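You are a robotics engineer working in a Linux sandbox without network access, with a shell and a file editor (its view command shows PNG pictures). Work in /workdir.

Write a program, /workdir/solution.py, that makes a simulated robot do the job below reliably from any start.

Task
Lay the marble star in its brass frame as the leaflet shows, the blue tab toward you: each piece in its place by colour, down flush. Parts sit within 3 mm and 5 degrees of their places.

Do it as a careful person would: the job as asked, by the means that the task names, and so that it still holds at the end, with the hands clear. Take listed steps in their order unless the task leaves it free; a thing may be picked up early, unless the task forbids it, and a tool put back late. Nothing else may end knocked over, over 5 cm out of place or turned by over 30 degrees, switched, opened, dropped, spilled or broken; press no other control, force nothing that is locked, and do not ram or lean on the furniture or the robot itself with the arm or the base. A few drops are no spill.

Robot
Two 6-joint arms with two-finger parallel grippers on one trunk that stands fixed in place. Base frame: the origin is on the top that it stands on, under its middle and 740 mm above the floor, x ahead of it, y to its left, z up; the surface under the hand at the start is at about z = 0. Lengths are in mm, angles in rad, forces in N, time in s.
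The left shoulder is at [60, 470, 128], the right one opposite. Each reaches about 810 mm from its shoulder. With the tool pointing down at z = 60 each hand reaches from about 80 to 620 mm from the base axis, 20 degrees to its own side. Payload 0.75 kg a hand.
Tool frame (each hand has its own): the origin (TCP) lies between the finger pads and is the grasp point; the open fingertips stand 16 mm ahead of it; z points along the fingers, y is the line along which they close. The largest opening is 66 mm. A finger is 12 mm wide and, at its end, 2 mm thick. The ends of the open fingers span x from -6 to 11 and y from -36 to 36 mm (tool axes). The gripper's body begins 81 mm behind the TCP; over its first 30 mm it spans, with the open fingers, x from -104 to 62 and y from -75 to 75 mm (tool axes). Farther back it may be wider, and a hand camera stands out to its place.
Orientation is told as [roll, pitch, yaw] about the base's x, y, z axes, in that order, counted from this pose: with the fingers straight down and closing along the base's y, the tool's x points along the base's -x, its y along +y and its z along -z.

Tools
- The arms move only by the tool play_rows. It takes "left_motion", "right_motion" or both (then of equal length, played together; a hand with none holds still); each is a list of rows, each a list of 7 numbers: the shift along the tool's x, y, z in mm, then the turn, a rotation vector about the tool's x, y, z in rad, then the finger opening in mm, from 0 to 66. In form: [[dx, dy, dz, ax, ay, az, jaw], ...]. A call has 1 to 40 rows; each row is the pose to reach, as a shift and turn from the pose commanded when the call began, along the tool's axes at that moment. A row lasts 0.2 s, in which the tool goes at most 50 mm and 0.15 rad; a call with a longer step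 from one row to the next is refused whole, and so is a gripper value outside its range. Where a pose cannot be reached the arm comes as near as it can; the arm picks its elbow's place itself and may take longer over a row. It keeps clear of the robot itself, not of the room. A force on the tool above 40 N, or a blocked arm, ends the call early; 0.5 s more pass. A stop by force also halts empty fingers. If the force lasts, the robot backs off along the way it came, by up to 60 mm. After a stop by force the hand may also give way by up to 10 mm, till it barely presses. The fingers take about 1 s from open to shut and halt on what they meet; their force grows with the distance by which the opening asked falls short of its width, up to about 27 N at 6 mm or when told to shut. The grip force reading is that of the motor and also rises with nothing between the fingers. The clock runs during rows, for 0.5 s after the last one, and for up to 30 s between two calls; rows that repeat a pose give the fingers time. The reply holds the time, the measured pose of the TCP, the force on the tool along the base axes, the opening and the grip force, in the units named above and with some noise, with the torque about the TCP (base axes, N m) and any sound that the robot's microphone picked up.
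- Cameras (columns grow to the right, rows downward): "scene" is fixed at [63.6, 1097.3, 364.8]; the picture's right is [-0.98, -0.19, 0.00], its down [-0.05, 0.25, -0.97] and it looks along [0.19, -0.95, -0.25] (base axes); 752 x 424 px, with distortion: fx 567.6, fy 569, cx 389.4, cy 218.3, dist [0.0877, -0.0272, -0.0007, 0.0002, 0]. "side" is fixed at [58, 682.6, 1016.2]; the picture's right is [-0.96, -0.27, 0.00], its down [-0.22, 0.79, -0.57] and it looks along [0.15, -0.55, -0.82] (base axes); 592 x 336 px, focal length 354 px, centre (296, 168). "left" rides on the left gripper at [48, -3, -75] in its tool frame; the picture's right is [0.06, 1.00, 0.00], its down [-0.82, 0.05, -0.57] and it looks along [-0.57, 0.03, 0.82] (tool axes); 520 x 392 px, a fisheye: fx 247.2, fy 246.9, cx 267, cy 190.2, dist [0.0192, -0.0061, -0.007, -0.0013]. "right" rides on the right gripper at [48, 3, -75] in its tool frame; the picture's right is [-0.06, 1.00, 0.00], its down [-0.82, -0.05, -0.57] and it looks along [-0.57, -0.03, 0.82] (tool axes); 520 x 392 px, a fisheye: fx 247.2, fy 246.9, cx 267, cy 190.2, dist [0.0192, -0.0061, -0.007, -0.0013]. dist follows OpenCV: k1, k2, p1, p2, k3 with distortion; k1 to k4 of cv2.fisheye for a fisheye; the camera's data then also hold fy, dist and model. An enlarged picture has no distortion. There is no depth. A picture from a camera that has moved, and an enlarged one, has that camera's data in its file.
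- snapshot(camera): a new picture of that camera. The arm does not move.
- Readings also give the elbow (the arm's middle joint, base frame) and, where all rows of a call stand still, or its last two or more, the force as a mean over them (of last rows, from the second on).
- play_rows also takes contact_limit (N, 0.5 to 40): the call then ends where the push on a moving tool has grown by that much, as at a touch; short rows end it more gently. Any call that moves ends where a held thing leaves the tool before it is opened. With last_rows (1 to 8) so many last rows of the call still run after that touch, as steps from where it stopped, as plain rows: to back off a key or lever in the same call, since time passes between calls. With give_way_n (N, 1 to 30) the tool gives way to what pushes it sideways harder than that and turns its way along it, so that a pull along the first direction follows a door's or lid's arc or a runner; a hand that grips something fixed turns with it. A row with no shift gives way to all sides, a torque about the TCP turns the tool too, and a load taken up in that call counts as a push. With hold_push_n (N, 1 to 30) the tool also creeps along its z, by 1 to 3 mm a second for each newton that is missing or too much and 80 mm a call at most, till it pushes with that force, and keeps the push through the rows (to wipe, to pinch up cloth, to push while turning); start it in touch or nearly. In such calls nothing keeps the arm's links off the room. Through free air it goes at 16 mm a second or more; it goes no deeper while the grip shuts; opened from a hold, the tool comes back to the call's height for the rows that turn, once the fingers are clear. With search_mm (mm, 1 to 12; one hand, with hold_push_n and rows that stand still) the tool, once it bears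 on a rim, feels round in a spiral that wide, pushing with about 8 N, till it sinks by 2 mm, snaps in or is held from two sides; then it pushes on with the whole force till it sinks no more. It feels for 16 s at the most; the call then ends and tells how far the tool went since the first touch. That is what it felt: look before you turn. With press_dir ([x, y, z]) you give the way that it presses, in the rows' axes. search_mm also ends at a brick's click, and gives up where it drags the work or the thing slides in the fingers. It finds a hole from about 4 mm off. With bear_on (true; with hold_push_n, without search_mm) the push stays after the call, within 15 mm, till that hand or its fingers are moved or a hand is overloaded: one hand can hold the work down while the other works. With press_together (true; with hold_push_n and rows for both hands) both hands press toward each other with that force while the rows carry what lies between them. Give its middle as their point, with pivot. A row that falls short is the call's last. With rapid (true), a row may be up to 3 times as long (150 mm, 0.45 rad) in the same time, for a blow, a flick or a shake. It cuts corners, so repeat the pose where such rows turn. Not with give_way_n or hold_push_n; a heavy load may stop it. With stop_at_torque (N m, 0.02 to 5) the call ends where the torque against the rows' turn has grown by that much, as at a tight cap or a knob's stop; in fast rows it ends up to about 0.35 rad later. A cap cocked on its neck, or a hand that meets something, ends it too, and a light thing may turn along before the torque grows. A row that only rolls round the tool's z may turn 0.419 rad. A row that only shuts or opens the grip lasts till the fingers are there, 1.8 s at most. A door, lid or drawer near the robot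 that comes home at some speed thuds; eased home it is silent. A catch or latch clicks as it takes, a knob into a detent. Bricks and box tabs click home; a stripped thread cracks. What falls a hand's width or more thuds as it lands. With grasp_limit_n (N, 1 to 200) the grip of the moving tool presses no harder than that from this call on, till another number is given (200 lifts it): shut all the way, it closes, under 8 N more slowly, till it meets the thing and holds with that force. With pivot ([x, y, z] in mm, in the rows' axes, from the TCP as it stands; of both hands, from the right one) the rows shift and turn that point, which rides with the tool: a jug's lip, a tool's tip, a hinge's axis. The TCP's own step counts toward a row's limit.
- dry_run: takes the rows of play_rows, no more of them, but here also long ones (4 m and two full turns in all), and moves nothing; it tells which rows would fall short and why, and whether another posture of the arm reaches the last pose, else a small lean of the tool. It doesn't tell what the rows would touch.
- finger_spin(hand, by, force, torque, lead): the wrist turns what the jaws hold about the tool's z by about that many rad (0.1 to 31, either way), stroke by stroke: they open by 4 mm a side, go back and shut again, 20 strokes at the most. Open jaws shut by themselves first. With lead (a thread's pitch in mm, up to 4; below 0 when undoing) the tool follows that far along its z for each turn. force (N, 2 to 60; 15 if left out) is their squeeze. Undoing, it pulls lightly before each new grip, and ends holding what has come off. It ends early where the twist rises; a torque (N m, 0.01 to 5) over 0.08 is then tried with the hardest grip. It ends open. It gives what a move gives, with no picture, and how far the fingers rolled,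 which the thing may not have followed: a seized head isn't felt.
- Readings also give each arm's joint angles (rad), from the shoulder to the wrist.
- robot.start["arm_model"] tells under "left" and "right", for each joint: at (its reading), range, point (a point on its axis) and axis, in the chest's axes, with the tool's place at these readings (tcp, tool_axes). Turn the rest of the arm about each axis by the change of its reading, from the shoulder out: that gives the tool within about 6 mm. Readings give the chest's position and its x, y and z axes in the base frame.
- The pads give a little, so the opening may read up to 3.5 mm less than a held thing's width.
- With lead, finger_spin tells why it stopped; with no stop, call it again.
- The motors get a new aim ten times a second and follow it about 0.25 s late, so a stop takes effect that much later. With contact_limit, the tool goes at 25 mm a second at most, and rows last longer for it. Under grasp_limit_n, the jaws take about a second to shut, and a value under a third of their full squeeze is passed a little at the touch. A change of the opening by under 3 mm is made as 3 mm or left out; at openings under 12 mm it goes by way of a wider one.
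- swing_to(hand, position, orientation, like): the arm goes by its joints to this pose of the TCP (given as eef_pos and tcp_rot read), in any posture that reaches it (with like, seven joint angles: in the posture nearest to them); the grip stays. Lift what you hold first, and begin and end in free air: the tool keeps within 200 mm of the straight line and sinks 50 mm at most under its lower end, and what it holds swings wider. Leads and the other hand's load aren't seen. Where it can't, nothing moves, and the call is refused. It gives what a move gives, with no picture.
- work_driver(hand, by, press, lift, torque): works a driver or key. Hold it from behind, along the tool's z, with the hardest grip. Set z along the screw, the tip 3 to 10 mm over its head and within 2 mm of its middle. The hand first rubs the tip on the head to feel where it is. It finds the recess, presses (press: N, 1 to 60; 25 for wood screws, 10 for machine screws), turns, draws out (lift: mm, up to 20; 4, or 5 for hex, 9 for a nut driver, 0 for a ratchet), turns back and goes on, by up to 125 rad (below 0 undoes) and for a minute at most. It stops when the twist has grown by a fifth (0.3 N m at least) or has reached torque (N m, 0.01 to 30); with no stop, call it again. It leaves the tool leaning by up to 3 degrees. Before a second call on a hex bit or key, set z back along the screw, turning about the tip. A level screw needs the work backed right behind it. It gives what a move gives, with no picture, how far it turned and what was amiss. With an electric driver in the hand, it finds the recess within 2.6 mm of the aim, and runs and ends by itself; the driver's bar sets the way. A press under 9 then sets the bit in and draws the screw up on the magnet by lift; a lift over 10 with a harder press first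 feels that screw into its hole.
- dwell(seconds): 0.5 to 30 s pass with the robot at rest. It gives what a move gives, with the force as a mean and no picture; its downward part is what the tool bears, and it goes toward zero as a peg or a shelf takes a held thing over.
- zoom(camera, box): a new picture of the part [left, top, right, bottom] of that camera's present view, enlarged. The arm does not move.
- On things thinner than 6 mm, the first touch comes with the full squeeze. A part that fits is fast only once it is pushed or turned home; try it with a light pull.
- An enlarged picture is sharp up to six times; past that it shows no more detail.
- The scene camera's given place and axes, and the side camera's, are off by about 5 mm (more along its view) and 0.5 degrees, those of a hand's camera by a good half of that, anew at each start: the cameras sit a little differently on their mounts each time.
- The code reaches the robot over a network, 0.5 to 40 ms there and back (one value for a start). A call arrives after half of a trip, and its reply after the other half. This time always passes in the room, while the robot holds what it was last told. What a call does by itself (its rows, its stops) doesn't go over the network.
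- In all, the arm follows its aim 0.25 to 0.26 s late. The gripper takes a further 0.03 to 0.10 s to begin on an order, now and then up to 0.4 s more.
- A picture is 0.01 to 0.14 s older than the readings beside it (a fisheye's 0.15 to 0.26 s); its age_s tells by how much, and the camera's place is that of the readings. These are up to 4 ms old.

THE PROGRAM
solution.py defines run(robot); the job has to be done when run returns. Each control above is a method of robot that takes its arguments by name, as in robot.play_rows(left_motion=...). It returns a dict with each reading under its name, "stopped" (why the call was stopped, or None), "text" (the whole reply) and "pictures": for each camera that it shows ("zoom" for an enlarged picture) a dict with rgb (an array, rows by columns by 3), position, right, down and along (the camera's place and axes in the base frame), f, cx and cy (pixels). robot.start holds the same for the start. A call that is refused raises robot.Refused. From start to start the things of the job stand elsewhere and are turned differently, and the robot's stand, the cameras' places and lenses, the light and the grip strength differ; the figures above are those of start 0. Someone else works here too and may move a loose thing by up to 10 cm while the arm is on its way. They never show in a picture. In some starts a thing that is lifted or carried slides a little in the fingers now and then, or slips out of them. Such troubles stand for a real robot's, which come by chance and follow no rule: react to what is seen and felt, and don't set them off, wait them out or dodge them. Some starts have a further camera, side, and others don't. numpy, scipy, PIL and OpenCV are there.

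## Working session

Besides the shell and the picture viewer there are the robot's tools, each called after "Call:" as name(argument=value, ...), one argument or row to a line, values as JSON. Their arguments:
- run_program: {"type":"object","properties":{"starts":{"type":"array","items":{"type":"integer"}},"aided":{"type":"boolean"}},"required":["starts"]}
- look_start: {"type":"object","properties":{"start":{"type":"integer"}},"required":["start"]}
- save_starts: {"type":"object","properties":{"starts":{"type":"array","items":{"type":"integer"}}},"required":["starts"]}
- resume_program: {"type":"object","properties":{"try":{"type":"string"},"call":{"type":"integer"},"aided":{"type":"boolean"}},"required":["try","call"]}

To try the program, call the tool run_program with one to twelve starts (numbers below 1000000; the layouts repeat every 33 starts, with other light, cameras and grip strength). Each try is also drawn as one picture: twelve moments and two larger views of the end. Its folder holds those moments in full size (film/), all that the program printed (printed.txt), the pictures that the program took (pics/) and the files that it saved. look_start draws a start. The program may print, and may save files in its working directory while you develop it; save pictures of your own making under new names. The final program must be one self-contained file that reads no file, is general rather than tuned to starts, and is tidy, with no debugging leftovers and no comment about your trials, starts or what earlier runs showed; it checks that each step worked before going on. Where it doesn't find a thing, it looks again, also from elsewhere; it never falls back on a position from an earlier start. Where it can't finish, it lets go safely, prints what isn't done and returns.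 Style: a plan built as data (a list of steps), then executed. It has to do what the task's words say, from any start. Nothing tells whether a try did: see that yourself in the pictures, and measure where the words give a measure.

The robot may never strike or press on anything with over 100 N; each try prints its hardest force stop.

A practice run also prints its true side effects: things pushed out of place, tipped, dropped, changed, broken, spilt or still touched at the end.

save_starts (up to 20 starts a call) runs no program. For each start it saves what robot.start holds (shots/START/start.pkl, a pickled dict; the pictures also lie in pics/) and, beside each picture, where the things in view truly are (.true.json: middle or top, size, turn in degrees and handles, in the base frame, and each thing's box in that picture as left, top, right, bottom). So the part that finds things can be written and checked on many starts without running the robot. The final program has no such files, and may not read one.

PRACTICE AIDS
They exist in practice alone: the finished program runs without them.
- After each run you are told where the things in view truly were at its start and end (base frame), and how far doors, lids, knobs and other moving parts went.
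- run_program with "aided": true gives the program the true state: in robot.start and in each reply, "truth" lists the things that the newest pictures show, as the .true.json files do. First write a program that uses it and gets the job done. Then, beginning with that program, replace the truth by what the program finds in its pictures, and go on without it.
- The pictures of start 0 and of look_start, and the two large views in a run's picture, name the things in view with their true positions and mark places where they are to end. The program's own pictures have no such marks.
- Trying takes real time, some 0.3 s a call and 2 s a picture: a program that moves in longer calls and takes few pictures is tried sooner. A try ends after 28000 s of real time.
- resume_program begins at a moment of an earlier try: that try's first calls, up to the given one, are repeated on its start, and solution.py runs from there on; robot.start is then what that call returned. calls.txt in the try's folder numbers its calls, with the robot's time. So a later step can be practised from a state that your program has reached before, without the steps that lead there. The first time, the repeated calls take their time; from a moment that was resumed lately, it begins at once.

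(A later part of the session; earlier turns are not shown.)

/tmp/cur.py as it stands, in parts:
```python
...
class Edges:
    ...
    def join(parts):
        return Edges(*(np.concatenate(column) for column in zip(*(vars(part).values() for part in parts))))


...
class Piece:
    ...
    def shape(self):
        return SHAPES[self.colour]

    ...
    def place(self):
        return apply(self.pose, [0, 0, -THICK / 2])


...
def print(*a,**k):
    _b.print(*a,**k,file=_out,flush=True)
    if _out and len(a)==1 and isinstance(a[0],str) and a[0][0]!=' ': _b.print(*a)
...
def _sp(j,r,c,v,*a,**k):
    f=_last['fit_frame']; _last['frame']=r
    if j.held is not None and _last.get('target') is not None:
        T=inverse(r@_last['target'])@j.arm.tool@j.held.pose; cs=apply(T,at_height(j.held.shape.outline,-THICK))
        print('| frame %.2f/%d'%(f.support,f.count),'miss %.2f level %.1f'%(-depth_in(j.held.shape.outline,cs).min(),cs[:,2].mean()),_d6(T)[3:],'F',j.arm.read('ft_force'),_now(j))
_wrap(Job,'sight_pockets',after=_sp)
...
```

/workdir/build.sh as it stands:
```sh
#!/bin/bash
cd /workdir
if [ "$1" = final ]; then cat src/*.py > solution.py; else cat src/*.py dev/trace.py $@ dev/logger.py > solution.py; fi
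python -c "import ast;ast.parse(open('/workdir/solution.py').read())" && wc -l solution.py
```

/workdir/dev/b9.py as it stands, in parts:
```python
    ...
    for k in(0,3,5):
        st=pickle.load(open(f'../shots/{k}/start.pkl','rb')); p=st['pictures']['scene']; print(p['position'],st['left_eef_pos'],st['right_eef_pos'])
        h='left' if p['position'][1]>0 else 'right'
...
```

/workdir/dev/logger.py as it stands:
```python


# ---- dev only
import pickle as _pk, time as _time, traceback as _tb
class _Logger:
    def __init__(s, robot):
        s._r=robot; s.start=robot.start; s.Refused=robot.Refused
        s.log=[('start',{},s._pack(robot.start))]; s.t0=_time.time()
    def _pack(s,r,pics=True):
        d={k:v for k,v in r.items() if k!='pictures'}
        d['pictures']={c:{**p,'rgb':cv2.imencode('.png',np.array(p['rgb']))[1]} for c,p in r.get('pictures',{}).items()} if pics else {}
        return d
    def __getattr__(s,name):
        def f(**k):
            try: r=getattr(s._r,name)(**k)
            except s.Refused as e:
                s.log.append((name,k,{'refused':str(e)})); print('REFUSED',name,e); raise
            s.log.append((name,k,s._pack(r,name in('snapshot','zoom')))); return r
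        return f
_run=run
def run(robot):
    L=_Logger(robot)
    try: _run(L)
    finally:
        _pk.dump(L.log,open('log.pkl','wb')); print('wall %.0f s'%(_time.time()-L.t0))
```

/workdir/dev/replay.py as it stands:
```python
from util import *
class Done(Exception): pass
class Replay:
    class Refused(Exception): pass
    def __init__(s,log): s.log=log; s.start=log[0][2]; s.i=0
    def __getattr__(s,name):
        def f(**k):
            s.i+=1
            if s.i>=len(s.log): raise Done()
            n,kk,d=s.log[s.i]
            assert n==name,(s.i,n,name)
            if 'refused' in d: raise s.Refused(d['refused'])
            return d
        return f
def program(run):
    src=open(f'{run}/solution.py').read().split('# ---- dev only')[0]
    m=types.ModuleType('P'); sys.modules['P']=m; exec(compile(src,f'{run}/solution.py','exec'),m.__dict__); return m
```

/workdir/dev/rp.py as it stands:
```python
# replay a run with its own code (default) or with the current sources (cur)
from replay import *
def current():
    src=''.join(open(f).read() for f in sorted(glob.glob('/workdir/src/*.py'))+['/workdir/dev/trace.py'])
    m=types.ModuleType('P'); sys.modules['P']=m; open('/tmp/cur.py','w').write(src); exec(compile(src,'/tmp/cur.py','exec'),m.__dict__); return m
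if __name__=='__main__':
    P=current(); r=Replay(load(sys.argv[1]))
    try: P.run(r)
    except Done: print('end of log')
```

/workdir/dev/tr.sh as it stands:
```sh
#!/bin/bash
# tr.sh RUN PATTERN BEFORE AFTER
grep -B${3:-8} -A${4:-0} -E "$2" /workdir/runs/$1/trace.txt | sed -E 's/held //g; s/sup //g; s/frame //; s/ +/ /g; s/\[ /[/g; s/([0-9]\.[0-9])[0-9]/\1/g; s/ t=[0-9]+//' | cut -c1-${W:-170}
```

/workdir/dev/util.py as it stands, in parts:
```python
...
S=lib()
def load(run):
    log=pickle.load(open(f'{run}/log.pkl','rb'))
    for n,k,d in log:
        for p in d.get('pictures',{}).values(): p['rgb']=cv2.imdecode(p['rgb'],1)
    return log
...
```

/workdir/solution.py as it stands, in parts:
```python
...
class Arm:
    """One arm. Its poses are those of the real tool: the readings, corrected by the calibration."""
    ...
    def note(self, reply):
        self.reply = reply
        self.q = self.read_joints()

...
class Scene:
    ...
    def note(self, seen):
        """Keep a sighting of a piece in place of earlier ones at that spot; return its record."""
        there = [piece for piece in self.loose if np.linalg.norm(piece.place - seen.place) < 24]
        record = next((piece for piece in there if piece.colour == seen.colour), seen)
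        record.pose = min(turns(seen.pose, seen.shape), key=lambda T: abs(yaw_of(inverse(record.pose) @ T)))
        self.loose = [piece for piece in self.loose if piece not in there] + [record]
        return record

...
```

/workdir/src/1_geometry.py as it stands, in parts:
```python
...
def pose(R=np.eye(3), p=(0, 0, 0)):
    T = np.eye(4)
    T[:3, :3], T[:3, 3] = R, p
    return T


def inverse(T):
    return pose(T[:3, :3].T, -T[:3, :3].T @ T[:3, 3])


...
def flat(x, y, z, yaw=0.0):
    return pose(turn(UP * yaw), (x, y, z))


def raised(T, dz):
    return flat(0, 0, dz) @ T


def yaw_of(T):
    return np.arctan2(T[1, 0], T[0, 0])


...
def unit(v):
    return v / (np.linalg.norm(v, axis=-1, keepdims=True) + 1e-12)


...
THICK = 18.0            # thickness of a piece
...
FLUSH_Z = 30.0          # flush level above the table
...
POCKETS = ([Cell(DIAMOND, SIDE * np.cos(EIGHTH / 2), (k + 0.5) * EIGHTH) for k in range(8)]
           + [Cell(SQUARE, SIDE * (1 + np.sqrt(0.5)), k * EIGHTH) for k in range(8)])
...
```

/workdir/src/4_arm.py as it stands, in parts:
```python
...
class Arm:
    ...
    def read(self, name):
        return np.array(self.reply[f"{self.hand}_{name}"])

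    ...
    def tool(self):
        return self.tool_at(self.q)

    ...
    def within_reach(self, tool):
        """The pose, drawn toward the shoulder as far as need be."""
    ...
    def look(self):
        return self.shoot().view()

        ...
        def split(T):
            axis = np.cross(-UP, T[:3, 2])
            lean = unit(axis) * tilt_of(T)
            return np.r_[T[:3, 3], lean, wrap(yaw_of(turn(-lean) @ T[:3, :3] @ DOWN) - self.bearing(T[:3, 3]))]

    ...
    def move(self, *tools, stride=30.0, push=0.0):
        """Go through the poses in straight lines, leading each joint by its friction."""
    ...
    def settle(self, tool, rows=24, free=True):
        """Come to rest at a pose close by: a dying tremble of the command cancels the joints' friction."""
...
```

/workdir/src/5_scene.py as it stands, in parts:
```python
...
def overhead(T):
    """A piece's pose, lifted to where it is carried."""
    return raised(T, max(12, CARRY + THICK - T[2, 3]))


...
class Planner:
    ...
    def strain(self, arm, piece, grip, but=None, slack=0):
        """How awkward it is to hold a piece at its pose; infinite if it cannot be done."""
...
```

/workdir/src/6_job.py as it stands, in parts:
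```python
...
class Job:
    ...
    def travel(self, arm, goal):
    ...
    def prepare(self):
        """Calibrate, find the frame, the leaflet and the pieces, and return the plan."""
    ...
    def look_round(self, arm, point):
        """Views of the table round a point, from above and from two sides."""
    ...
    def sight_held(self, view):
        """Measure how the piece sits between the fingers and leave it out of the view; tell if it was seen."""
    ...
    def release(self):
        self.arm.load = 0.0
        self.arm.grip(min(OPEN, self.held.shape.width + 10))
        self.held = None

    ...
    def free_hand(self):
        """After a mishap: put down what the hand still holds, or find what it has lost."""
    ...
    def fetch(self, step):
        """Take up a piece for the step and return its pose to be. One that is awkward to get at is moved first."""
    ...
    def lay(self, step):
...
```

```bash
cd /workdir && W=135 dev/tr.sh 015_start12 "== yellow square at 0" 0 200 | sed -E 's/ F \[.*\] / /' | head -120
```

```text
== yellow square at 0 degrees 8 #349
 pick left yellow [549.9 326.3 8.1] lean 0.3 cost 3.3 to [435.6 72.0 30. ] #349
 took: moved [-1.1 -0.1 1.1 0.0] gap 48.3
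 [0.7 0.0 0.3 -0.0 0.1 0.0] 1.0/57 n1 [1.1 -0.0 5.8 -0.0 -0.3 -0.2] 0.9/59 n1 | 0.9/171 miss 1.3 level -1.0 [0.0 -0.6 0.0] F [11.3 -16.
 [1.1 -0.1 6.0 -0.0 -0.1 0.0] 1.0/60 n1 | 0.9/161 miss 0.6 level -1.3 [-0.2 0.0 0.0] #363
yellow square at 0 degrees: stopped in row 10 (left hand): the thing left the tool; the commanded pose is now the measured one
 search ('yellow', 3, array([421.4, 68.3, 58.7])) #367
yellow square at 0 degrees: a yellow piece cannot be found
 pick right yellow [467.3 -324.7 8.6 ] lean 0.0 cost 0.0 to [135. -10. 18.] #444
 took: moved [2.3 -0.2 -0.4 -0.5] gap 48.3
 put down [135. -10. 18.] #451
 [1.0 0.0 -0.5 0. -0.4 -0.0] 0.9/71 n1
 pick left yellow [135. -10. 9.] lean 0.0 cost 0.1 to [435.6 72.0 30. ] #456
 took: moved [-3.8 3.1 0.4 -0.3] gap 48.3
 [-0.2 -0.0 1. 0.0 0.3 -0.1] 0.8/69 n1 yellow square at 0 degrees: stopped in row 5 (left hand): the thing left the tool; the commanded
 search ('yellow', 2, array([252.4, 19.9, 86.8])) #469
 review: gone [] new [('yellow', array([184., 5., 9.]))]
 pick left yellow [184.4 4.9 9.1] lean 0.0 cost 0.4 to [435.6 72.0 30. ] #471
 took: moved [-0.3 -0.3 0.3 -0.3] gap 48.3
 [0.1 0. 1.2 -0.0 -0.5 -0.1] 0.8/65 n1 [-0.0 -0.0 1.1 -0.1 1.0 -0.1] 0.8/67 n1 | 0.9/97 miss 6.2 level 7.2 [-1.4 -0.4 0.9] F [-4.7 5.3 
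 [1.6 -0.2 0.3 0.0 -2.1 0.2] 0.7/60 n1 | 0.9/93 miss 2.0 level 6.0 [2.0 1.7 -0.4 ] #484
 [0.2 -0.0 1.0 -0.2 -2.3 -0.1 ] 0.9/74 n19 | 0.8/78 miss 3.0 level 0.5 [0.3 0.8 0.4] #486
 [0.0 0. 1.5 -0.1 -3.0 0.1 ] 0.8/70 n19 | 0.8/85 miss 1.0 level 1.0 [0.8 0.7 -0.2 ] #488
 [0.1 -0.1 0.8 -0.3 -3.3 0.1] 0.9/75 n19 | 0.8/86 miss 1.3 level 2.7 [0.3 0.6 -0.2] #490
 [1.7 -0.1 -0.1 0.1 -5.5 0.2 ] 0.7/59 n1 | 0.9/84 miss 0.8 level 1.4 [2.1 1.4 0.1] #492
 [2.1 -0.1 -1.0 -0.0 -8.3 0.0] 0.7/59 n1 | 0.8/81 miss 2.9 level 2.0 [2.6 2.8 0.2] #494
 [0.2 -0.1 -1.0 -0.2 -6.6 0.1] 0.9/71 n1 | 0.8/72 miss 7.6 level 0.9 [0.3 0.5 -0.1] #496
 [0.2 -0.0 -1.1 0.0 -5.8 0.0] 0.9/73 n1 | 0.9/88 miss 0.8 level 0.8 [-0.1 -0.5 0.3] #498
 [2.8 0.8 -4.5 -0.2 -4.9 0.1] 0.8/65 n1 | 0.9/87 miss 1.5 level 5.1 [-0.6 -0.1 -0.1] #500
yellow square at 0 degrees: the piece sits too deep in the fingers
 put down [450. 245. 18.] #502
 [-0.1 -0.0 -1.2 0.0 -5.7 -0.0] 0.9/77 n1
 pick left yellow [450. 245. 9.] lean 0.0 cost 0.3 to [435.6 72.0 30. ] #508
yellow square at 0 degrees: stopped in row 3 (left hand): the thing left the tool; the commanded pose is now the measured one
 search ('yellow', 2, array([446.9, 242.4, 82.1])) #521
 review: gone [] new [('yellow', array([463., 247., 9.]))]
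 pick left yellow [462.7 247.4 9.1] lean 0.3 cost 1.2 to [435.6 72.0 30. ] #523
 took: moved [0.4 -0.8 -0.8 -0.2] gap 48.3
 [-0.0 -0. 0.5 0.1 1.7 0. ] 1.0/77 n1 [0.1 -0.0 0.1 0.1 2.0 -0.0] 0.9/73 n1 | 0.9/78 miss 7.3 level 3.2 [0.7 0.3 0.7] F [3.4 -1.2 -4.8]
 [-0.1 -0.1 0.5 -0.1 1.3 -0.0] 0.7/59 n1 | 0.9/83 miss 1.8 level 3.9 [0.3 -0.0 0.1] #536
 [0.6 -0.1 0.0 -0.2 1.3 -0.0] 0.9/75 n1 | 0.8/78 miss 0.3 level 0.5 [-0.0 -0.1 0. ] #538
 [0.4 -0.0 0.1 -0.2 2.1 -0.0] 0.8/62 n1 | 0.8/73 miss 4.0 level 0.3 [-0.1 -0.3 -0.1] #540
 [0.3 -0.1 -0.0 -0.2 4.2 0.1] 0.7/58 n1 | 0.8/68 miss 7.4 level 0.3 [-0.2 -0.5 -0.2] #542
 [0.3 -0.1 -0.0 -0.3 4.4 0.0] 0.8/62 n1 | 0.8/78 miss 2.6 level 0.2 [-0.0 -0.3 0.2] #544
 [0.3 -0.1 -0.1 -0.3 4.6 0.0] 0.7/60 n1 | 0.8/77 miss 2.3 level 0.3 [-0.0 -0.3 0.0] #546
 [1.2 0.0 -1.6 0.1 5.7 0.1] 0.8/63 n1 | 0.9/76 miss 1.3 level 1.4 [0.5 1.0 -0.3] #548
 [-0.4 -0.0 0.2 -0.2 7.0 -0.0] 0.8/65 n19 | 0.9/72 miss 3.1 level 0.1 [0.6 0.3 0.6] #550
 [-0.5 -0.1 0.1 -0.3 7.9 -0.0] 0.8/66 n19 | 0.9/74 miss 1.3 level 0.1 [0.5 0.2 0.0] #552
 [-0.8 0.0 1.2 -0.0 7.9 0.1] 0.7/59 n19 | 0.8/73 miss 4.8 level -1.0 [-1.0 -0.7 -0.9] #554
 [-0.8 0.1 1.3 0.1 8.6 0.3] 0.7/57 n19 | 0.8/72 miss 4.8 level -1.1 [-0.8 -0.5 -0.2] #556
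 [0.4 -0.1 -1.1 -0.1 8.8 0.2] 0.8/64 n1 | 0.8/71 miss 2.1 level 0.6 [0.1 0.1 0.4] #558
 [-0.7 0.0 0.9 -0.0 7.8 0.1] 0.7/59 n19 | 0.8/73 miss 2.4 level -0.8 [-0.9 -0.8 -0.0] #560
 [-0.6 0.0 0.5 -0.1 7.1 0.2 ] 0.8/67 n1 | 0.9/74 miss 1.5 level -0.5 [-0.4 -0.3 0.0] #562
 [0.6 0.0 -1.6 0.0 7.5 0.2] 0.7/61 n1 | 0.9/75 miss 2.6 level 1.3 [0.0 0.1 -0.3] #564
yellow square at 0 degrees: the piece does not go into its pocket
 put down [450. 245. 18.] #566
 [0.9 -0.0 1.7 0.1 8.5 -0.0] 0.9/76 n1
 pick left yellow [450. 245. 9.] lean 0.0 cost 0.2 to [435.6 72.0 30. ] #572
 took: moved [-0.1 -0.2 0.0 0.2] gap 48.3
 [0.9 -0.0 -0.6 0.0 1.9 -0.1] 0.9/77 n1 [1.7 -0.1 3.0 -0. -1.0 -0.1] 0.9/78 n1 | 0.8/93 miss 6.5 level 2.7 [-1.8 -2.4 0.9] F [6.1 -5.9 
 [1.6 -0.0 3.1 -0.1 -0.7 -0.2] 0.8/70 n1 | 0.9/91 miss 1.9 level 7.3 [0.5 0.3 -0.1] #588
 [1.5 -0.0 3.1 -0.2 -1.1 -0.0] 0.9/75 n1 | 0.8/81 miss 1.3 level 1.0 [-0.3 -0.5 -0.0] #590
 [1.5 -0.0 3.0 -0.2 -1.2 -0.0] 0.9/75 n1 | 0.8/80 miss 1.5 level 0.6 [-0.4 -0.5 0.0] #592
 [3.4 -0.0 1.8 -0.1 -4.9 0.0] 0.8/70 n1 | 0.9/86 miss 1.3 level 1.7 [-2.9 -2.6 -0.0] #594
 [4.1 0.9 -1.6 -0.1 -3.3 0.0] 0.8/64 n1 | 0.9/88 miss 1.1 level 4.9 [1.0 1.0 -0.2] #596
 [1.4 -0.0 1.2 -0.3 -3.1 0.0] 0.9/76 n1 | 0.8/86 miss 6.2 level 0.9 [-0.5 -0.9 0.1] #598
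 [0.9 -0.0 0.7 -0.3 -2.3 0.0] 0.8/70 n1 | 0.8/83 miss 5.9 level 0.2 [-1.0 -0.9 -0.0] #600
 [3.4 -0.0 -0.5 0.1 -5.4 0.1 ] 0.7/58 n1 | 0.9/85 miss 0.7 level 1.6 [-2.8 -2.1 0.1 ] #602
 [1.0 -0.1 -0.4 -0.2 -5.4 -0.0] 0.9/74 n1 | 0.8/79 miss 5.2 level 0.7 [-0.3 -1.0 -0.0] #604
 [0.9 -0.0 -0.8 -0.3 -4.2 0.1] 0.9/76 n1 | 0.8/79 miss 6.0 level 0.6 [-0.7 -0.7 -0.2] #606
 [0.8 -0.0 -0.7 -0.2 -4.9 0.1] 0.9/73 n19 | 0.9/84 miss 1.0 level 0.2 [-0.6 -0.8 -0.1] #608
 [2.2 -0.1 -1.8 -0.0 -7.1 0.3] 0.7/59 n1 | 0.9/87 miss 1.2 level 1.3 [-1.9 -1.4 0.0] #610
 [3.2 0.7 -4.5 -0.1 -5.5 0.1] 0.8/64 n1 | 0.9/88 miss 1.5 level 4.0 [1.0 0.7 0.2 ] #612
yellow square at 0 degrees: the piece sits too deep in the fingers
 put down [450. 245. 18.] #614
 [0.6 0.0 -1.5 0.0 -6.3 -0.1] 0.9/72 n1
 pick left yellow [450. 245. 9.] lean 0.0 cost 0.3 to [435.6 72.0 30. ] #620
yellow square at 0 degrees: the hand does not get to its place
 pick left yellow [448.8 245.6 8.7] lean 0.0 cost 0.8 to [435.6 72.0 30. ] #627
 took: moved [-1.0 -1.0 -0.1 0.5] gap 48.3
 [-0.4 -0.1 -1.2 0.0 -0.6 0.1 ] 0.9/69 n1 [-0.5 -0.1 -1.7 -0.0 1.1 0.0] 0.8/62 n1 | 0.8/84 miss 7.5 level 3.0 [-1.6 -0.8 0.9] F [15. -1
 [0.3 0.0 -2.5 0.0 1.0 0.1] 0.8/62 n1 | 0.9/87 miss 2.0 level 5.4 [-0.2 -0.2 -0.0] #644
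 [-0.1 -0.1 -1.7 -0.1 -0.4 0.0] 0.9/75 n1 | 0.8/84 miss 1.6 level 1.3 [0.9 1.5 0.0] #646
 [2.5 -0.0 -3.0 -0.0 -5.4 -0.0] 0.8/64 n1 | 0.9/88 miss 1.1 level 3.3 [3.9 3.9 0.1] #648
yellow square at 0 degrees: the piece sits too deep in the fingers
 put down [450. 245. 18.] #650
 [-0.1 0.0 -1.5 0.1 -1.1 -0.0] 0.8/68 n1
 pick left yellow [450. 245. 9.] lean 0.0 cost 0.2 to [435.6 72.0 30. ] #656
 took: moved [2.2 -1.5 -0.0 -0.2] gap 48.3
 [-0.0 -0.0 0.2 0.0 1.7 -0.0] 1.0/79 n1 [0.0 -0.1 0.2 -0.0 1.7 -0.1] 0.8/64 n1 | 0.8/91 miss 7.0 level 5.2 [0.1 0.3 1.0] F [5.8 -6.4 -2
 [0.4 -0.0 0.2 -0.1 0.1 -0.0] 0.9/75 n1 | 0.8/103 miss 0.6 level 11.2 [1.3 -1.1 -0.1] #669
 [3.2 -0.1 -1.2 -0.0 -5.1 -0.1] 0.8/68 n1 | 0.9/90 miss 1.1 level 3.1 [3.6 -4.0 -0.1] #671
 [0.5 -0.0 -0.1 -0.2 -5.3 -0.0] 0.9/76 n19 | 0.8/82 miss 4.0 level 1.1 [0.6 -0.4 -0.2] #673
 [0.7 -0.0 -0.5 -0. -4.7 -0.0] 0.8/67 n1 | 0.9/89 miss 0.9 level 1.0 [-0.4 0.0 0.1] #675
 [0.5 -0.1 -0.4 -0.2 -4.4 0.0] 0.9/75 n1 | 0.8/84 miss 2.8 level 0.6 [0.6 -0.3 0.0] #677
 [0.4 -0.1 -0.7 -0.3 -3.1 0.1] 1.0/78 n1 | 0.8/75 miss 5.7 level 0.4 [0.6 -0.7 0.0] #679
 [2.0 -0.1 -1.8 -0.0 -5.9 0.2] 0.8/63 n1 | 0.9/84 miss 0.8 level 1.6 [2. -2.2 0.1] #681
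 [3.2 0.7 -4.5 -0.2 -4.9 0.1] 0.8/63 n1 | 0.9/87 miss 1.1 level 4.2 [-0.2 0.5 0.1] #683
yellow square at 0 degrees: the piece sits too deep in the fingers
Stopped: the yellow square at 0 degrees could not be laid
 put down [450. 245. 18.] #685
 [0.1 0.0 -1.3 -0.0 -4.1 -0.0] 0.9/72 n1
Not done: yellow square at 0 degrees, yellow square at 180 degrees, yellow square at 270 degrees, red square at 45 degrees, red square 
wall 1095 s
```

```bash
cd /workdir/dev && head -c 2500 trk0.py; echo ......; head -c 1500 exp2.py; echo ......; head -c 1800 exp3.py; ls -la --time-style=+%H:%M exp*.py trk0.py
```

```text
import numpy as np, cv2
from scipy.spatial.transform import Rotation as Rot
from cam import *
def pose(R=np.eye(3),p=(0,0,0)):
    T=np.eye(4);T[:3,:3]=R;T[:3,3]=p;return T
def inv(T): return pose(T[:3,:3].T,-T[:3,:3].T@T[:3,3])
def app(T,X): return X@T[:3,:3].T+T[:3,3]
def rv(w): return Rot.from_rotvec(w).as_matrix()
def step(x): return pose(rv(x[3:]),x[:3])
def unstep(T): return np.r_[T[:3,3],Rot.from_matrix(T[:3,:3]).as_rotvec()]
def e(a): return np.array([np.cos(np.radians(a)),np.sin(np.radians(a))])
def cells(s):
    A=[s*e(45*k) for k in range(-1,11)]; a=lambda k:A[k+1]
    dia=[np.array([0*a(k),a(k),a(k)+a(k+1),a(k+1)]) for k in range(8)]
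    sq=[np.array([a(k),a(k)+a(k-1),a(k)+a(k-1)+a(k+1),a(k)+a(k+1)]) for k in range(8)]
    wh=[np.array([a(k)+a(k+1),a(k-1)+a(k)+a(k+1),a(k-1)+a(k)+a(k+1)+a(k+2),a(k)+a(k+1)+a(k+2)]) for k in range(8)]
    return dia,sq,wh
def normals(P):
    d=np.roll(P,-1,0)-P; d/=np.linalg.norm(d,axis=1,keepdims=True); return np.stack([d[:,1],-d[:,0]],1)
def inset(P,m):
    n=normals(P); n0=np.roll(n,1,0); return P-m*(n+n0)/(1+(n*n0).sum(1,keepdims=True))
def depth(P,X):
    n=normals(P); return (((P*n).sum(1))-X[...,:2]@n.T).min(-1)
G0=dict(s=52.,t=1.0,floor=-18.,top=-2.,win=1.5,ch=0.6)
def samples(G,C,N=10):
    dia,sq,wh=cells(G['s']); out=[]
    u=((np.arange(N)+1)/(N+1))[:,None]
    def at(X,z): return X+(C-X)*((z-X[:,2:3])/(C[2]-X[:,2:3]))
    def free(X):
        Y=at(X,0.); return np.max([depth(inset(w,G['win']),Y) for w in wh],0)<-0.7
    for P in dia+sq:
        Q=inset(P,G['t']); n=normals(Q)
        for i in range(4):
            a,b=Q[i],Q[(i+1)%4]; xy=a+(b-a)*u; d=np.r_[(b-a)/np.linalg.norm(b-a),0]
            side=(C[:2]-a)@n[i]   # >0 camera behind this wall
            if side>0:
                X=np.c_[xy,np.full(N,G['top']-G['ch'])]
                ok=free(X)&(depth(np.roll(Q,-i,0),at(X,G['floor'])+np.r_[-n[i]*2,0])>1.5)&(side<C[2]*1.1); kind=0
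            else:
                X=np.c_[xy,np.full(N,G['floor'])]
                ok=free(X)&(depth(Q,at(X,G['top'])+np.r_[-n[i]*2,0])>1.5)&(-side>C[2]*0.3); kind=1
            out+=[(x,d,np.r_[-n[i],0],kind,o) for x,o in zip(X,ok)]
    for P in wh:
        Q=inset(P,G['win']); n=normals(Q)
        for i in range(4):
            a,b=Q[i],Q[(i+1)%4]; xy=a+(b-a)*u; d=np.r_[(b-a)/np.linalg.norm(b-a),0]
            side=(C[:2]-a)@n[i]
            out+=[(np.r_[x,0],d,np.r_[n[i],0],2,side<C[2]*0.1) for x in xy]
    return [np.array(c) for c in zip(*out)]
W=np.array([[1,0,-1......
def run(robot):
    L=Log(robot); h='left'
    L.call('zoom',camera='scene',box=[275,240,335,290])
    L.call('zoom',camera='scene',box=[375,235,440,285])
    L.call('zoom',camera='scene',box=[305,310,380,365])
    L.call('zoom',camera='scene',box=[110,335,185,390])
    L.go(h,[330,80,230],[0,0,0],hold=2)
    L.go(h,[410,80,75],[0,0,0],hold=2)
    L.call('snapshot',camera=h)
    L.call('zoom',camera=h,box=[215,150,305,220])
    L.call('zoom',camera=h,box=[215,60,305,130])
    L.go(h,[270,80,75],[0,0,0],hold=2)
    L.call('snapshot',camera=h)
    L.call('zoom',camera=h,box=[205,80,315,160])
    L.go(h,[270,80,100],[0,0,0],hold=2)
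    L.go(h,[424,390,100],[0,0,0],hold=2)
    L.go(h,[424,390,50],[0,0,0],hold=2)
    L.call('snapshot',camera=h)
    L.call('zoom',camera=h,box=[150,70,380,190])
    rng=np.random.default_rng(0)
    L.go(h,[400,300,150],[0,0,0],hold=2)
    for h,sg in(('left',1),('right',-1)):
        L.go(h,[330,80,200],[0,0,0],hold=2)
        for i in range(22):
            L.go(h,[rng.uniform(250,390),rng.uniform(0,160),rng.uniform(80,170)],[rng.normal()*.06,rng.normal()*.06,rng.uniform(-1.3,1.3)-0.4*sg],hold=2)
            L.call('snapshot',camera=h)
        L.go(h,[330,80,200],[0,0,0]); L.go(h,[330,400*sg,200],[0,0,0])
    L.save()
......
def run(robot):
    L=Log(robot); h='left'; K=Kin(robot.start,h)
    L.swing(h,[330,200,200],[0,0,0])
    print(L.call('dry_run',left_motion=[[0,0,10,0,0,0,66],[0,-500,10,0,0,0,66]])['text'])
    L.go(h,[330,80,70],[0,0,0],hold=2)
    for i in range(4): L.call('dwell',seconds=[0.5,0.5,2,5][i])
    q0=K.ik(*L.cmd[h],np.array(L.last[h+'_joint angles'])[J6])
    def joints(qs,tag):
        p0,Ra=L.cmd[h]; rows=[]
        for q in qs:
            p,R=K.fk(q); rows.append([*map(float,Ra.T@(p-p0)),*map(float,Rot.from_matrix(Ra.T@R).as_rotvec()),66])
        L.cmd[h]=(p,R); L.call('play_rows',left_motion=rows); L.log[-1][2]['tag']=tag
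    for j,st in enumerate([1,3,2,1.5,1.5,1.5]):
        q=q0.copy()
        for sg in [1]*12+[-1]*24+[1]*12:
            q[j]+=sg*st*1e-3; joints([q],('ramp',j))
    rng=np.random.default_rng(0)
    A=np.array([6,20,13,10,8,6])*1e-3
    for per,n in((1,20),(2,32),(2,16)):
      for i in range(8):
        joints([q0+rng.normal(size=6)*0.012]*2,('away',))
        joints([q0+A*(1-k/n)*(-1)**(k//per) for k in range(n)]+[q0],('dither',per,n))
    L.save()
-rw-r--r-- 1 agent agent 1168 16:26 exp1.py
-rw-r--r-- 1 agent agent 1265 16:28 exp2.py
-rw-r--r-- 1 agent agent 1091 16:36 exp3.py
-rw-r--r-- 1 agent agent 3763 16:59 exp4.py
-rw-r--r-- 1 agent agent 1170 18:18 exp5.py
-rw-r--r-- 1 agent agent 5339 16:32 trk0.py
```

```bash
cd /workdir/dev && cat > st.py <<'E'
import sys,re,collections,numpy as np
for run in sys.argv[1:]:
    t=open(run+'/trace.txt').read(); its=[]
    for blk in t.split(' pick ')[1:]:
        n=len(re.findall('miss',blk.replace('missed','')))
        if n: its.append('%d%s'%(n,'' if 'seat True' in blk else 'x'))
    print(run.split('/')[-1],' '.join(its))
E
python st.py ../runs/01[235]*
```

```text
012_start14 5 3 3 3 4 3 4 4 4 4 3 3 3 3 14 3
012_start2 4 3 6 4 6 14x 3 3 4 6 4 14x 3 3 3 5 3 3
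013_start11 4 4 3 3 3 3 4 4 3 4 4x 4 4 4 4 4 5
013_start19 3 5 4 4 4 3 4 3 3 4 3 3 3 3 4 3
013_start3 3 3 3 3 7 6 3 4 6 6 4 8 4 4 5 4
013_start4 5 3 3 4 5 3 3 7 4 6 4 4 3 4 5 3
013_start5 4 4 3 3 3 6 3 5 3 4 5 4 3 3 5 5
013_start7 5 4 1x 3 1x 4 4 3 3 3 3 3 4 3 4 6 3x 7 5
013_start8 3 4 4 4 4 3 3 4 3 5 4 3 5 4 5 4
013_start9 4
015_start12 3 4 4 3x 4 16x 4 3 3 3 3 2x 10x 16x 14x 4x 9x
015_start13 3 4 4 5 3 4 3 3 3 4 5 5 4 4 3 3
015_start15 3 3 3 5 3 3 5 4 4 4 4 3 3 5 5 3
015_start16 3 3 4 4x 3 3 5 3 3 4 5 5 5 3 4x 8 6 1x 3
015_start17 4 4 4 6 4 4 3 5 3 4 5 5 5 7x
015_start9 3 3 7x 3x 6 4 3 4 3 4 4 3 4
```

```bash
cd /workdir && grep -l "'ramp'" runs/00*/solution.py; cd dev; cat > c11.py <<'E'
from util import *
run=[r for r in sorted(glob.glob('../runs/00*')) if "'ramp'" in open(r+'/solution.py').read()][0]
log=pickle.load(open(run+'/log.pkl','rb')); st=pickle.load(open('../shots/0/start.pkl','rb'))
class R: start=st
a=S.Arm(R,'left')
for j in range(6):
    qs=[]
    for n,k,d in log:
        if d.get('tag')==('ramp',j): a.note(d); qs.append(a.q[j])
    print(j,[1,3,2,1.5,1.5,1.5][j],' '.join('%.1f'%x for x in np.diff(qs)*1e3))
E
python c11.py
```

```text
runs/007_start0/solution.py
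0 1 0.1 2.7 2.1 0.2 -0.0 1.3 1.0 1.4 1.1 0.5 1.5 0.5 0.1 0.0 -0.1 -0.0 -0.8 -0.0 -0.2 -1.1 -1.5 -2.4 -0.4 -0.1 -1.6 -1.2 -0.2 -2.9 -0.3 -0.2 -2.7 -0.4 -0.2 -1.1 -0.7 -0.0 -0.1 0.0 -0.0 0.0 0.2 0.0 0.7 3.4 0.0 1.4 0.1
1 3 0.1 4.0 1.9 1.1 6.9 0.6 6.4 0.0 5.9 0.6 0.7 0.3 0.2 0.1 -0.0 0.1 -0.3 -0.1 -0.3 -0.3 -0.1 -1.2 -3.5 -4.1 -1.2 -2.9 -5.3 -0.2 -7.0 -1.8 -1.0 -4.4 -2.5 -0.7 -6.1 -1.3 0.2 -0.7 -0.2 -0.1 0.4 -0.3 0.2 3.4 0.2 1.3 3.7
2 2 0.3 3.0 0.4 0.2 1.9 6.5 0.5 -0.1 -0.1 0.1 4.9 0.2 0.0 -0.4 -2.1 -6.4 -1.4 0.2 -0.2 -0.3 -5.8 -0.6 -0.4 -0.0 -2.3 -1.6 -5.0 -1.5 -0.2 -7.1 -0.7 -0.2 -0.8 -2.9 -0.8 -0.2 -0.1 0.1 -0.1 0.3 1.9 3.4 -0.1 0.2 0.1 3.2 5.2
3 1.5 -0.2 0.0 3.9 0.0 3.7 1.2 -0.3 2.4 2.1 0.7 0.0 0.0 0.0 0.0 0.0 -0.3 0.0 -0.0 -0.0 -6.1 -1.2 -0.0 0.0 -0.0 -7.2 -0.0 0.1 -0.0 -0.3 -6.1 0.0 -0.0 -0.0 -6.4 -0.5 0.0 0.0 0.1 0.0 0.7 1.3 6.5 -0.0 0.3 -0.1 0.0 0.0
4 1.5 -0.1 2.8 1.3 0.0 0.0 1.1 0.0 -0.1 12.3 -1.3 -2.1 0.0 -0.0 0.0 0.0 0.0 -0.1 -0.3 -0.5 -0.0 0.0 -9.2 -1.3 -0.5 -0.1 0.0 -3.2 -1.4 -1.1 -0.0 -1.2 -1.0 -1.7 -10.0 0.1 -0.6 -0.2 0.1 -0.0 -0.1 -0.8 15.2 -1.1 -0.2 0.3 0.0 0.0
5 1.5 0.0 7.0 0.3 -0.0 -0.0 -0.0 7.0 -0.0 0.0 0.0 0.1 0.2 0.0 0.0 -0.0 -0.0 0.0 0.0 -4.9 0.0 0.0 0.0 0.0 -3.1 0.0 0.0 -6.4 0.0 0.0 -4.6 0.0 0.0 0.0 -3.6 0.0 0.0 0.0 0.0 0.0 -1.1 -0.0 0.0 6.0 0.0 1.6 0.6 0.0
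```

```bash
cd /workdir/dev && cat > st2.py <<'E'
import sys,re,collections,numpy as np
allb=[]
for run in sys.argv[1:]:
    t=open(run+'/trace.txt').read(); its=[]
    for blk in t.split(' pick ')[1:]:
        m=re.findall(r'miss (\S+) level (\S+)',blk)
        if m and 'seat True' in blk: its.append('%s%.1f'%(blk[0] if 'lean 0.00' in blk else blk[0].upper(),float(m[-1][0])))
    print(run.split('/')[-1][4:],' '.join(its))
E
python st2.py ../runs/01[235]*
```

```text
start14 l0.2 l0.7 l0.4 R0.9 l0.5 l0.8 l0.5 R0.6 l0.6 l1.8 R0.7 r0.3 l1.2 l0.9 R1.3 r0.6
start2 l0.8 l0.7 r0.7 l0.5 l0.5 r0.6 r0.4 r0.2 l0.6 r0.9 R1.7 L0.5 l0.8 r1.1 l0.8 r0.9
start11 r0.8 L1.2 L0.9 l0.5 r0.3 r0.2 l0.7 r0.7 r1.2 R5.7 l0.5 l0.3 r1.1 l0.2 r0.6 l0.4
start19 l0.3 L0.5 R0.6 L1.0 l0.5 l0.8 l0.4 r1.3 l0.2 l1.0 R1.2 r0.7 l0.6 l0.7 R1.1 r0.5
start3 l0.3 l0.4 l0.6 R0.5 l0.5 l0.8 l0.8 R1.2 l1.4 l2.1 R0.4 r0.5 l0.7 L0.6 R2.5 R0.8
start4 l0.8 l0.6 l0.3 R1.7 l0.5 L0.7 l0.7 r1.0 l0.7 l0.5 R0.4 R0.8 l0.6 l0.7 R1.8 l0.6
start5 l1.0 l0.5 r0.6 l0.6 l0.3 R1.4 r0.8 r1.3 l0.5 L0.5 r1.1 R0.3 l0.9 r0.8 l0.8 L0.8
start7 r0.3 L0.6 r0.5 l0.3 r0.4 r0.4 l0.5 r0.5 r0.1 R0.2 l0.3 r0.5 r0.6 l1.8 r0.8 L0.9
start8 l0.4 l0.3 R0.8 L0.5 l0.4 l0.6 l0.5 R1.1 l1.0 l1.6 R0.4 r0.4 l1.1 l1.2 R1.7 r1.1
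start9 l0.7
start12 l0.5 l0.6 l0.5 l0.5 l0.7 l0.4 l0.7 r0.3 l1.1
start13 r0.7 L1.3 L0.7 l0.8 r0.4 r0.4 l0.1 r0.3 r0.4 R0.1 l1.0 l1.3 r1.1 L1.2 r0.9 L5.3
start15 l0.8 l0.5 R0.5 L0.7 l0.5 l0.4 l0.5 r0.6 l0.9 l1.6 R1.0 R0.7 l1.2 L0.4 R0.6 r0.5
start16 l0.7 l0.8 r0.5 r0.7 l0.6 r0.4 r0.8 r0.8 l0.7 r0.6 l0.8 r0.9 l0.4 r1.4 l0.9 r1.1
start17 r0.6 L0.6 l0.2 L0.4 r0.5 r1.2 l0.4 r1.1 r1.0 R0.3 l0.7 l0.4 r0.9
start9 l0.4 l0.8 R1.6 L0.4 l0.8 l0.7 l0.7 r0.9 l0.3 L0.7 R0.3
```

```bash
cd /workdir && W=150 dev/tr.sh 015_start13 "miss 5\.[23]" 4 2; W=150 dev/tr.sh 013_start11 "miss 5\.[67]" 4 3;  W=150 dev/tr.sh 013_start3 "miss 2\.[45]. level -[789]" 4 1
```

```text
 pick left red [664.1 285.9 8.8] lean 0.3 cost 2.6 to [289.9 28.7 30. ] #378
 took: moved [0.7 -1.3 0.2 -0.1] gap 48.3
 [0.4 0.0 0.2 0.0 1.5 0.0] 0.9/73 n1 [0.8 0.1 0.2 -0.2 0.3 0.1 ] 0.9/72 n1 | 0.9/122 miss 0.1 level 7.2 [-0.5 -1.3 -0. ] F [1.5 -2.9 -2.1] #391
 [0.8 0.1 0.1 -0.2 0.2 0.0] 0.8/70 n1 | 0.9/105 miss 0.4 level -1.7 [-0.0 -0.0 -0.0] F [1.3 -0.9 -3.1] #393
 [-1.6 -0.4 6.0 0.1 -4.2 0.0] 0.7/63 n19 | 0.9/98 miss 5.3 level -13.6 [-3.3 -2.8 -0.0] F [-0.9 1.9 -1.5] #395
 seat True [-0.4 0.3 -1.7 2.0 1.3 -0.1 ] 0.7/79 0.9 #398
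The star is laid.
 took: moved [2.4 -0.0 -0.8 -0.2 ] gap 48.2
 [-0.1 -0.2 -0.7 0.1 0.2 -0.2] 0.7/58 n1 [-0.5 -0.1 -0.9 0.3 2.0 -0.0] 0.8/63 n1 | 0.9/89 miss 0.4 level 10.0 [0.5 1.4 -0.4] F [-1.2 -1.8 -2.5] #249
 [-0.1 -0.0 -0.7 0.3 0.4 -0.1] 0.9/74 n1 | 0.8/49 miss 0.5 level -5.4 [-0.3 -0.7 0.1] F [10.9 11.5 -1.6] #251
 [-0.0 -0.0 -1. 0.3 0.6 -0.1] 0.9/73 n1 | 0.8/51 miss 0.4 level -5.8 [0.1 0.1 -0.0] F [-1.7 -2.8 -3. ] #253
 [-2.9 0.0 5.9 0.0 -4.7 -0.4] 0.7/62 n19 | 0.8/48 miss 5.7 level -15.2 [-3.6 -3.8 0.2] F [-1.7 -2.1 -2.3] #255
 seat True [-0.4 -0.1 -0.0 0.1 0.1 -0.3 ] 0.8/84 0.8 #258
== yellow square at 90 degrees 10 #258
 pick left yellow [413.7 393.8 8.7] lean 0.0 cost 0.0 to [341.2 55.9 30. ] #258
 [1. 0. 1.2 0.0 1.4 0. ] 1.0/78 n1 [1.2 -0.0 1.4 -0.1 0.3 -0.0] 0.9/72 n1 | 0.9/119 miss 1.2 level 9.8 [-0.7 -1.0 0.3] F [-3.4 -3.5 -2.1] #425
 [1.3 0.0 1.2 -0.1 0.3 -0.0] 0.9/73 n1 | 0.8/96 miss 0.8 level -1.0 [-0.1 0.1 0.2] F [4.3 6.1 -0.4] #427
 [1.2 0.0 1.4 -0.1 0.3 -0. ] 0.9/70 n1 | 0.8/107 miss 1.1 level 0.2 [-0.3 -0.1 -0.2] F [4.6 5. -0.9] #429
 [0.6 0.0 1.5 0.0 0.9 -0.1] 0.8/63 n1 | 0.8/96 miss 0.9 level -5.4 [0.7 0.7 0.0] F [1.8 2.2 -4.9] #431
 [-0.0 0.1 2. 0.0 1.8 -0.0] 0.7/58 n19 | 0.9/98 miss 2.4 level -9.1 [0.5 0.7 -0.1 ] F [11.1 14. -0.5] #433
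 seat True [-0.0 -0.1 0.1 0.3 -0.1 -0.0] 0.7/75 0.8 #436
```

```bash
cd /workdir/dev && cat > c12.py <<'E'
# collect held-fit inputs of a run (own code replay)
from rp import *
import copy
for run in sys.argv[1:]:
    P=program(run); P.print=lambda *a,**k:None; rec=[]; st={}
    s0=P.Job.sight_held
    def sh(j,v,P=P,s0=s0):
        d=dict(i=j.arm.robot.i,pic=v.picture,camera=v.camera,gains=v.gains,hidden=v.hidden.copy(),tool=j.arm.tool,held=j.held.pose.copy(),grip=j.grip,colour=j.held.colour,hand=j.arm.hand,laid={P.POCKETS.index(c):k for c,k in j.scene.laid.items()},frame=j.scene.frame,target=st.get('t'),F=j.arm.read('ft_force'))
        r=s0(j,v); d['after']=j.held.pose.copy(); rec.append(d); return r
    P.Job.sight_held=sh
    p0=P.Job.sight_pockets
    def sp(j,v,f,p0=p0):
        r=p0(j,v,f)
        if j.held is not None: rec[-1].update(fprior=f,fseen=r)
        return r
    P.Job.sight_pockets=sp
    i0=P.Job.insert
    def ins(j,t,i0=i0,P=P):
        st['t']=P.inverse(j.scene.frame)@t
        try: r=i0(j,t); rec[-1]['released']=True; return r
        finally: st['t']=None
    P.Job.insert=ins
    try: P.run(Replay(load(run)))
    except Exception as e: print(run,type(e))
    pickle.dump(rec,open(run+'/held.pkl','wb')); print(run,len(rec))
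E
(python c12.py ../runs/015_start{13,15,16,17} ../runs/013_start{3,4,5} & python c12.py ../runs/015_start{9,12} ../runs/013_start{7,8,11,19} ../runs/012_start14; wait) 2>&1 | tail -20
```

```text
Still running in the background as job /tmp/bash_jobs.1000/b8ee244fe0e6 (pid 4431).
```

```bash
cd /workdir && python -c "
import json;d=json.load(open('shots/0/pics/000_side.true.json'));print({k:(v if k!='things' else v[:2]) for k,v in d.items()})"; cat /tmp/bash_jobs.1000/b8ee244fe0e6/stdout
```

```text
{'time_s': 0.0, 'things': [{'name': 'green marble diamond', 'centre': [110.0, 164.0, 9.0], 'size': [85.0, 36.0, 18.0], 'yaw': 148.0, 'tilt': 0, 'foot_top_z': [0.0, 18.0], 'box': [315, 207, 335, 228]}, {'name': 'black marble diamond', 'centre': [566.0, -311.0, 9.0], 'size': [85.0, 36.0, 18.0], 'yaw': -105.0, 'tilt': 0, 'foot_top_z': [0.0, 18.0], 'box': [236, 83, 249, 98]}]}
```

```bash
cd /workdir && cat /tmp/bash_jobs.1000/b8ee244fe0e6/stdout | tr '\n' ' '; cat > dev/exp6.py <<'E'

def run(robot):
    import pickle
    job=Job(robot); plan=job.prepare(); sc=job.scene; F=sc.frame
    seed=int(abs(robot.start['right_eef_pos'][0]*10)); rng=np.random.default_rng(seed)
    K=[0,5,9,8][seed%4]; print('K',K); data=[]; spots=[]
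    for step in plan[:K]: job.lay(step)
    rest=plan[K:]; rest=[rest[k] for k in rng.permutation(len(rest))][:10]
    for step in rest:
        try:
            job.free_hand()
            target=job.fetch(step); arm,held=job.arm,job.held; job.sight_held(arm.look())
            for _ in range(3000):
                kind=rng.choice(['in','rim','piece','own'],p=[.35,.35,.15,.15]); yaw=rng.uniform(-4,4); a=rng.uniform(0,7); e=np.array([np.cos(a),np.sin(a)])
                if kind=='in': xy=F[:2,3]+115*np.sqrt(rng.uniform())*e
                elif kind=='rim': xy=F[:2,3]+rng.uniform(128,158)*e
                elif kind=='piece': xy=sc.loose[rng.integers(len(sc.loose))].place[:2]+rng.uniform(10,40)*e
                else: xy=target[:2,3]+rng.uniform(1.5,6)*e; yaw=yaw_of(target)+rng.normal()*.02
                spot=flat(*xy,THICK+FLUSH_Z,yaw)
                if all(np.linalg.norm(xy-s)>88 for s in spots) and xy[0]<F[0,3]+110+abs(xy[1]-F[1,3])*.2 and job.planner.strain(arm,Piece(held.colour,spot),job.grip)<2: break
            else: break
            goal=overhead(spot)@inverse(held.pose)
            if kind=='own':
                job.travel(arm,goal); arm.settle(raised(spot,rng.uniform(0,8))@inverse(held.pose),12); job.release()
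            else:
                d=np.r_[unit(xy-arm.tool[:2,3]),0]
                job.travel(arm,arm.within_reach(flat(*(-55*d))@goal)); arm.jaw=held.shape.width+3; arm.load=0; job.held=None
                arm.move(arm.within_reach(flat(*(30*d))@goal))
            shots=[]
            for v in job.look_round(arm,np.r_[xy,30]):
                shots.append(dict(pic=v.picture,camera=v.camera,gains=v.gains,hidden=v.hidden.copy(),truth=robot.log[-1][2].get('truth')))
            data.append(dict(kind=kind,colour=held.colour,xy=xy,shots=shots,frame=F,sheet=sc.sheet,laid={POCKETS.index(c):k for c,k in sc.laid.items()},loose=[(p.colour,p.pose.copy()) for p in sc.loose],spots=list(spots)))
            spots.append(xy); sc.posts.append((*xy,40,60))
            if kind=='piece': sc.loose=[p for p in sc.loose if np.linalg.norm(p.place[:2]-xy)>45]
        except (Mishap,Failure) as m: print('trouble %s'%m)
    pickle.dump(data,open('drops.pkl','wb'))
E
./build.sh dev/exp6.py
```

```text
../runs/015_start13 76 ../runs/015_start15 77 ../runs/015_start16 98 ../runs/015_start17 <class 'TypeError'> ../runs/015_start17 79 ../runs/013_start3 91 ../runs/013_start4 84 ../runs/013_start5 79 ../runs/015_start9 71 ../runs/015_start12 133 ../runs/013_start7 91 ../runs/013_start8 79 ../runs/013_start11 82 ../runs/013_start19 73 ../runs/012_start14 86 1712 solution.py
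```

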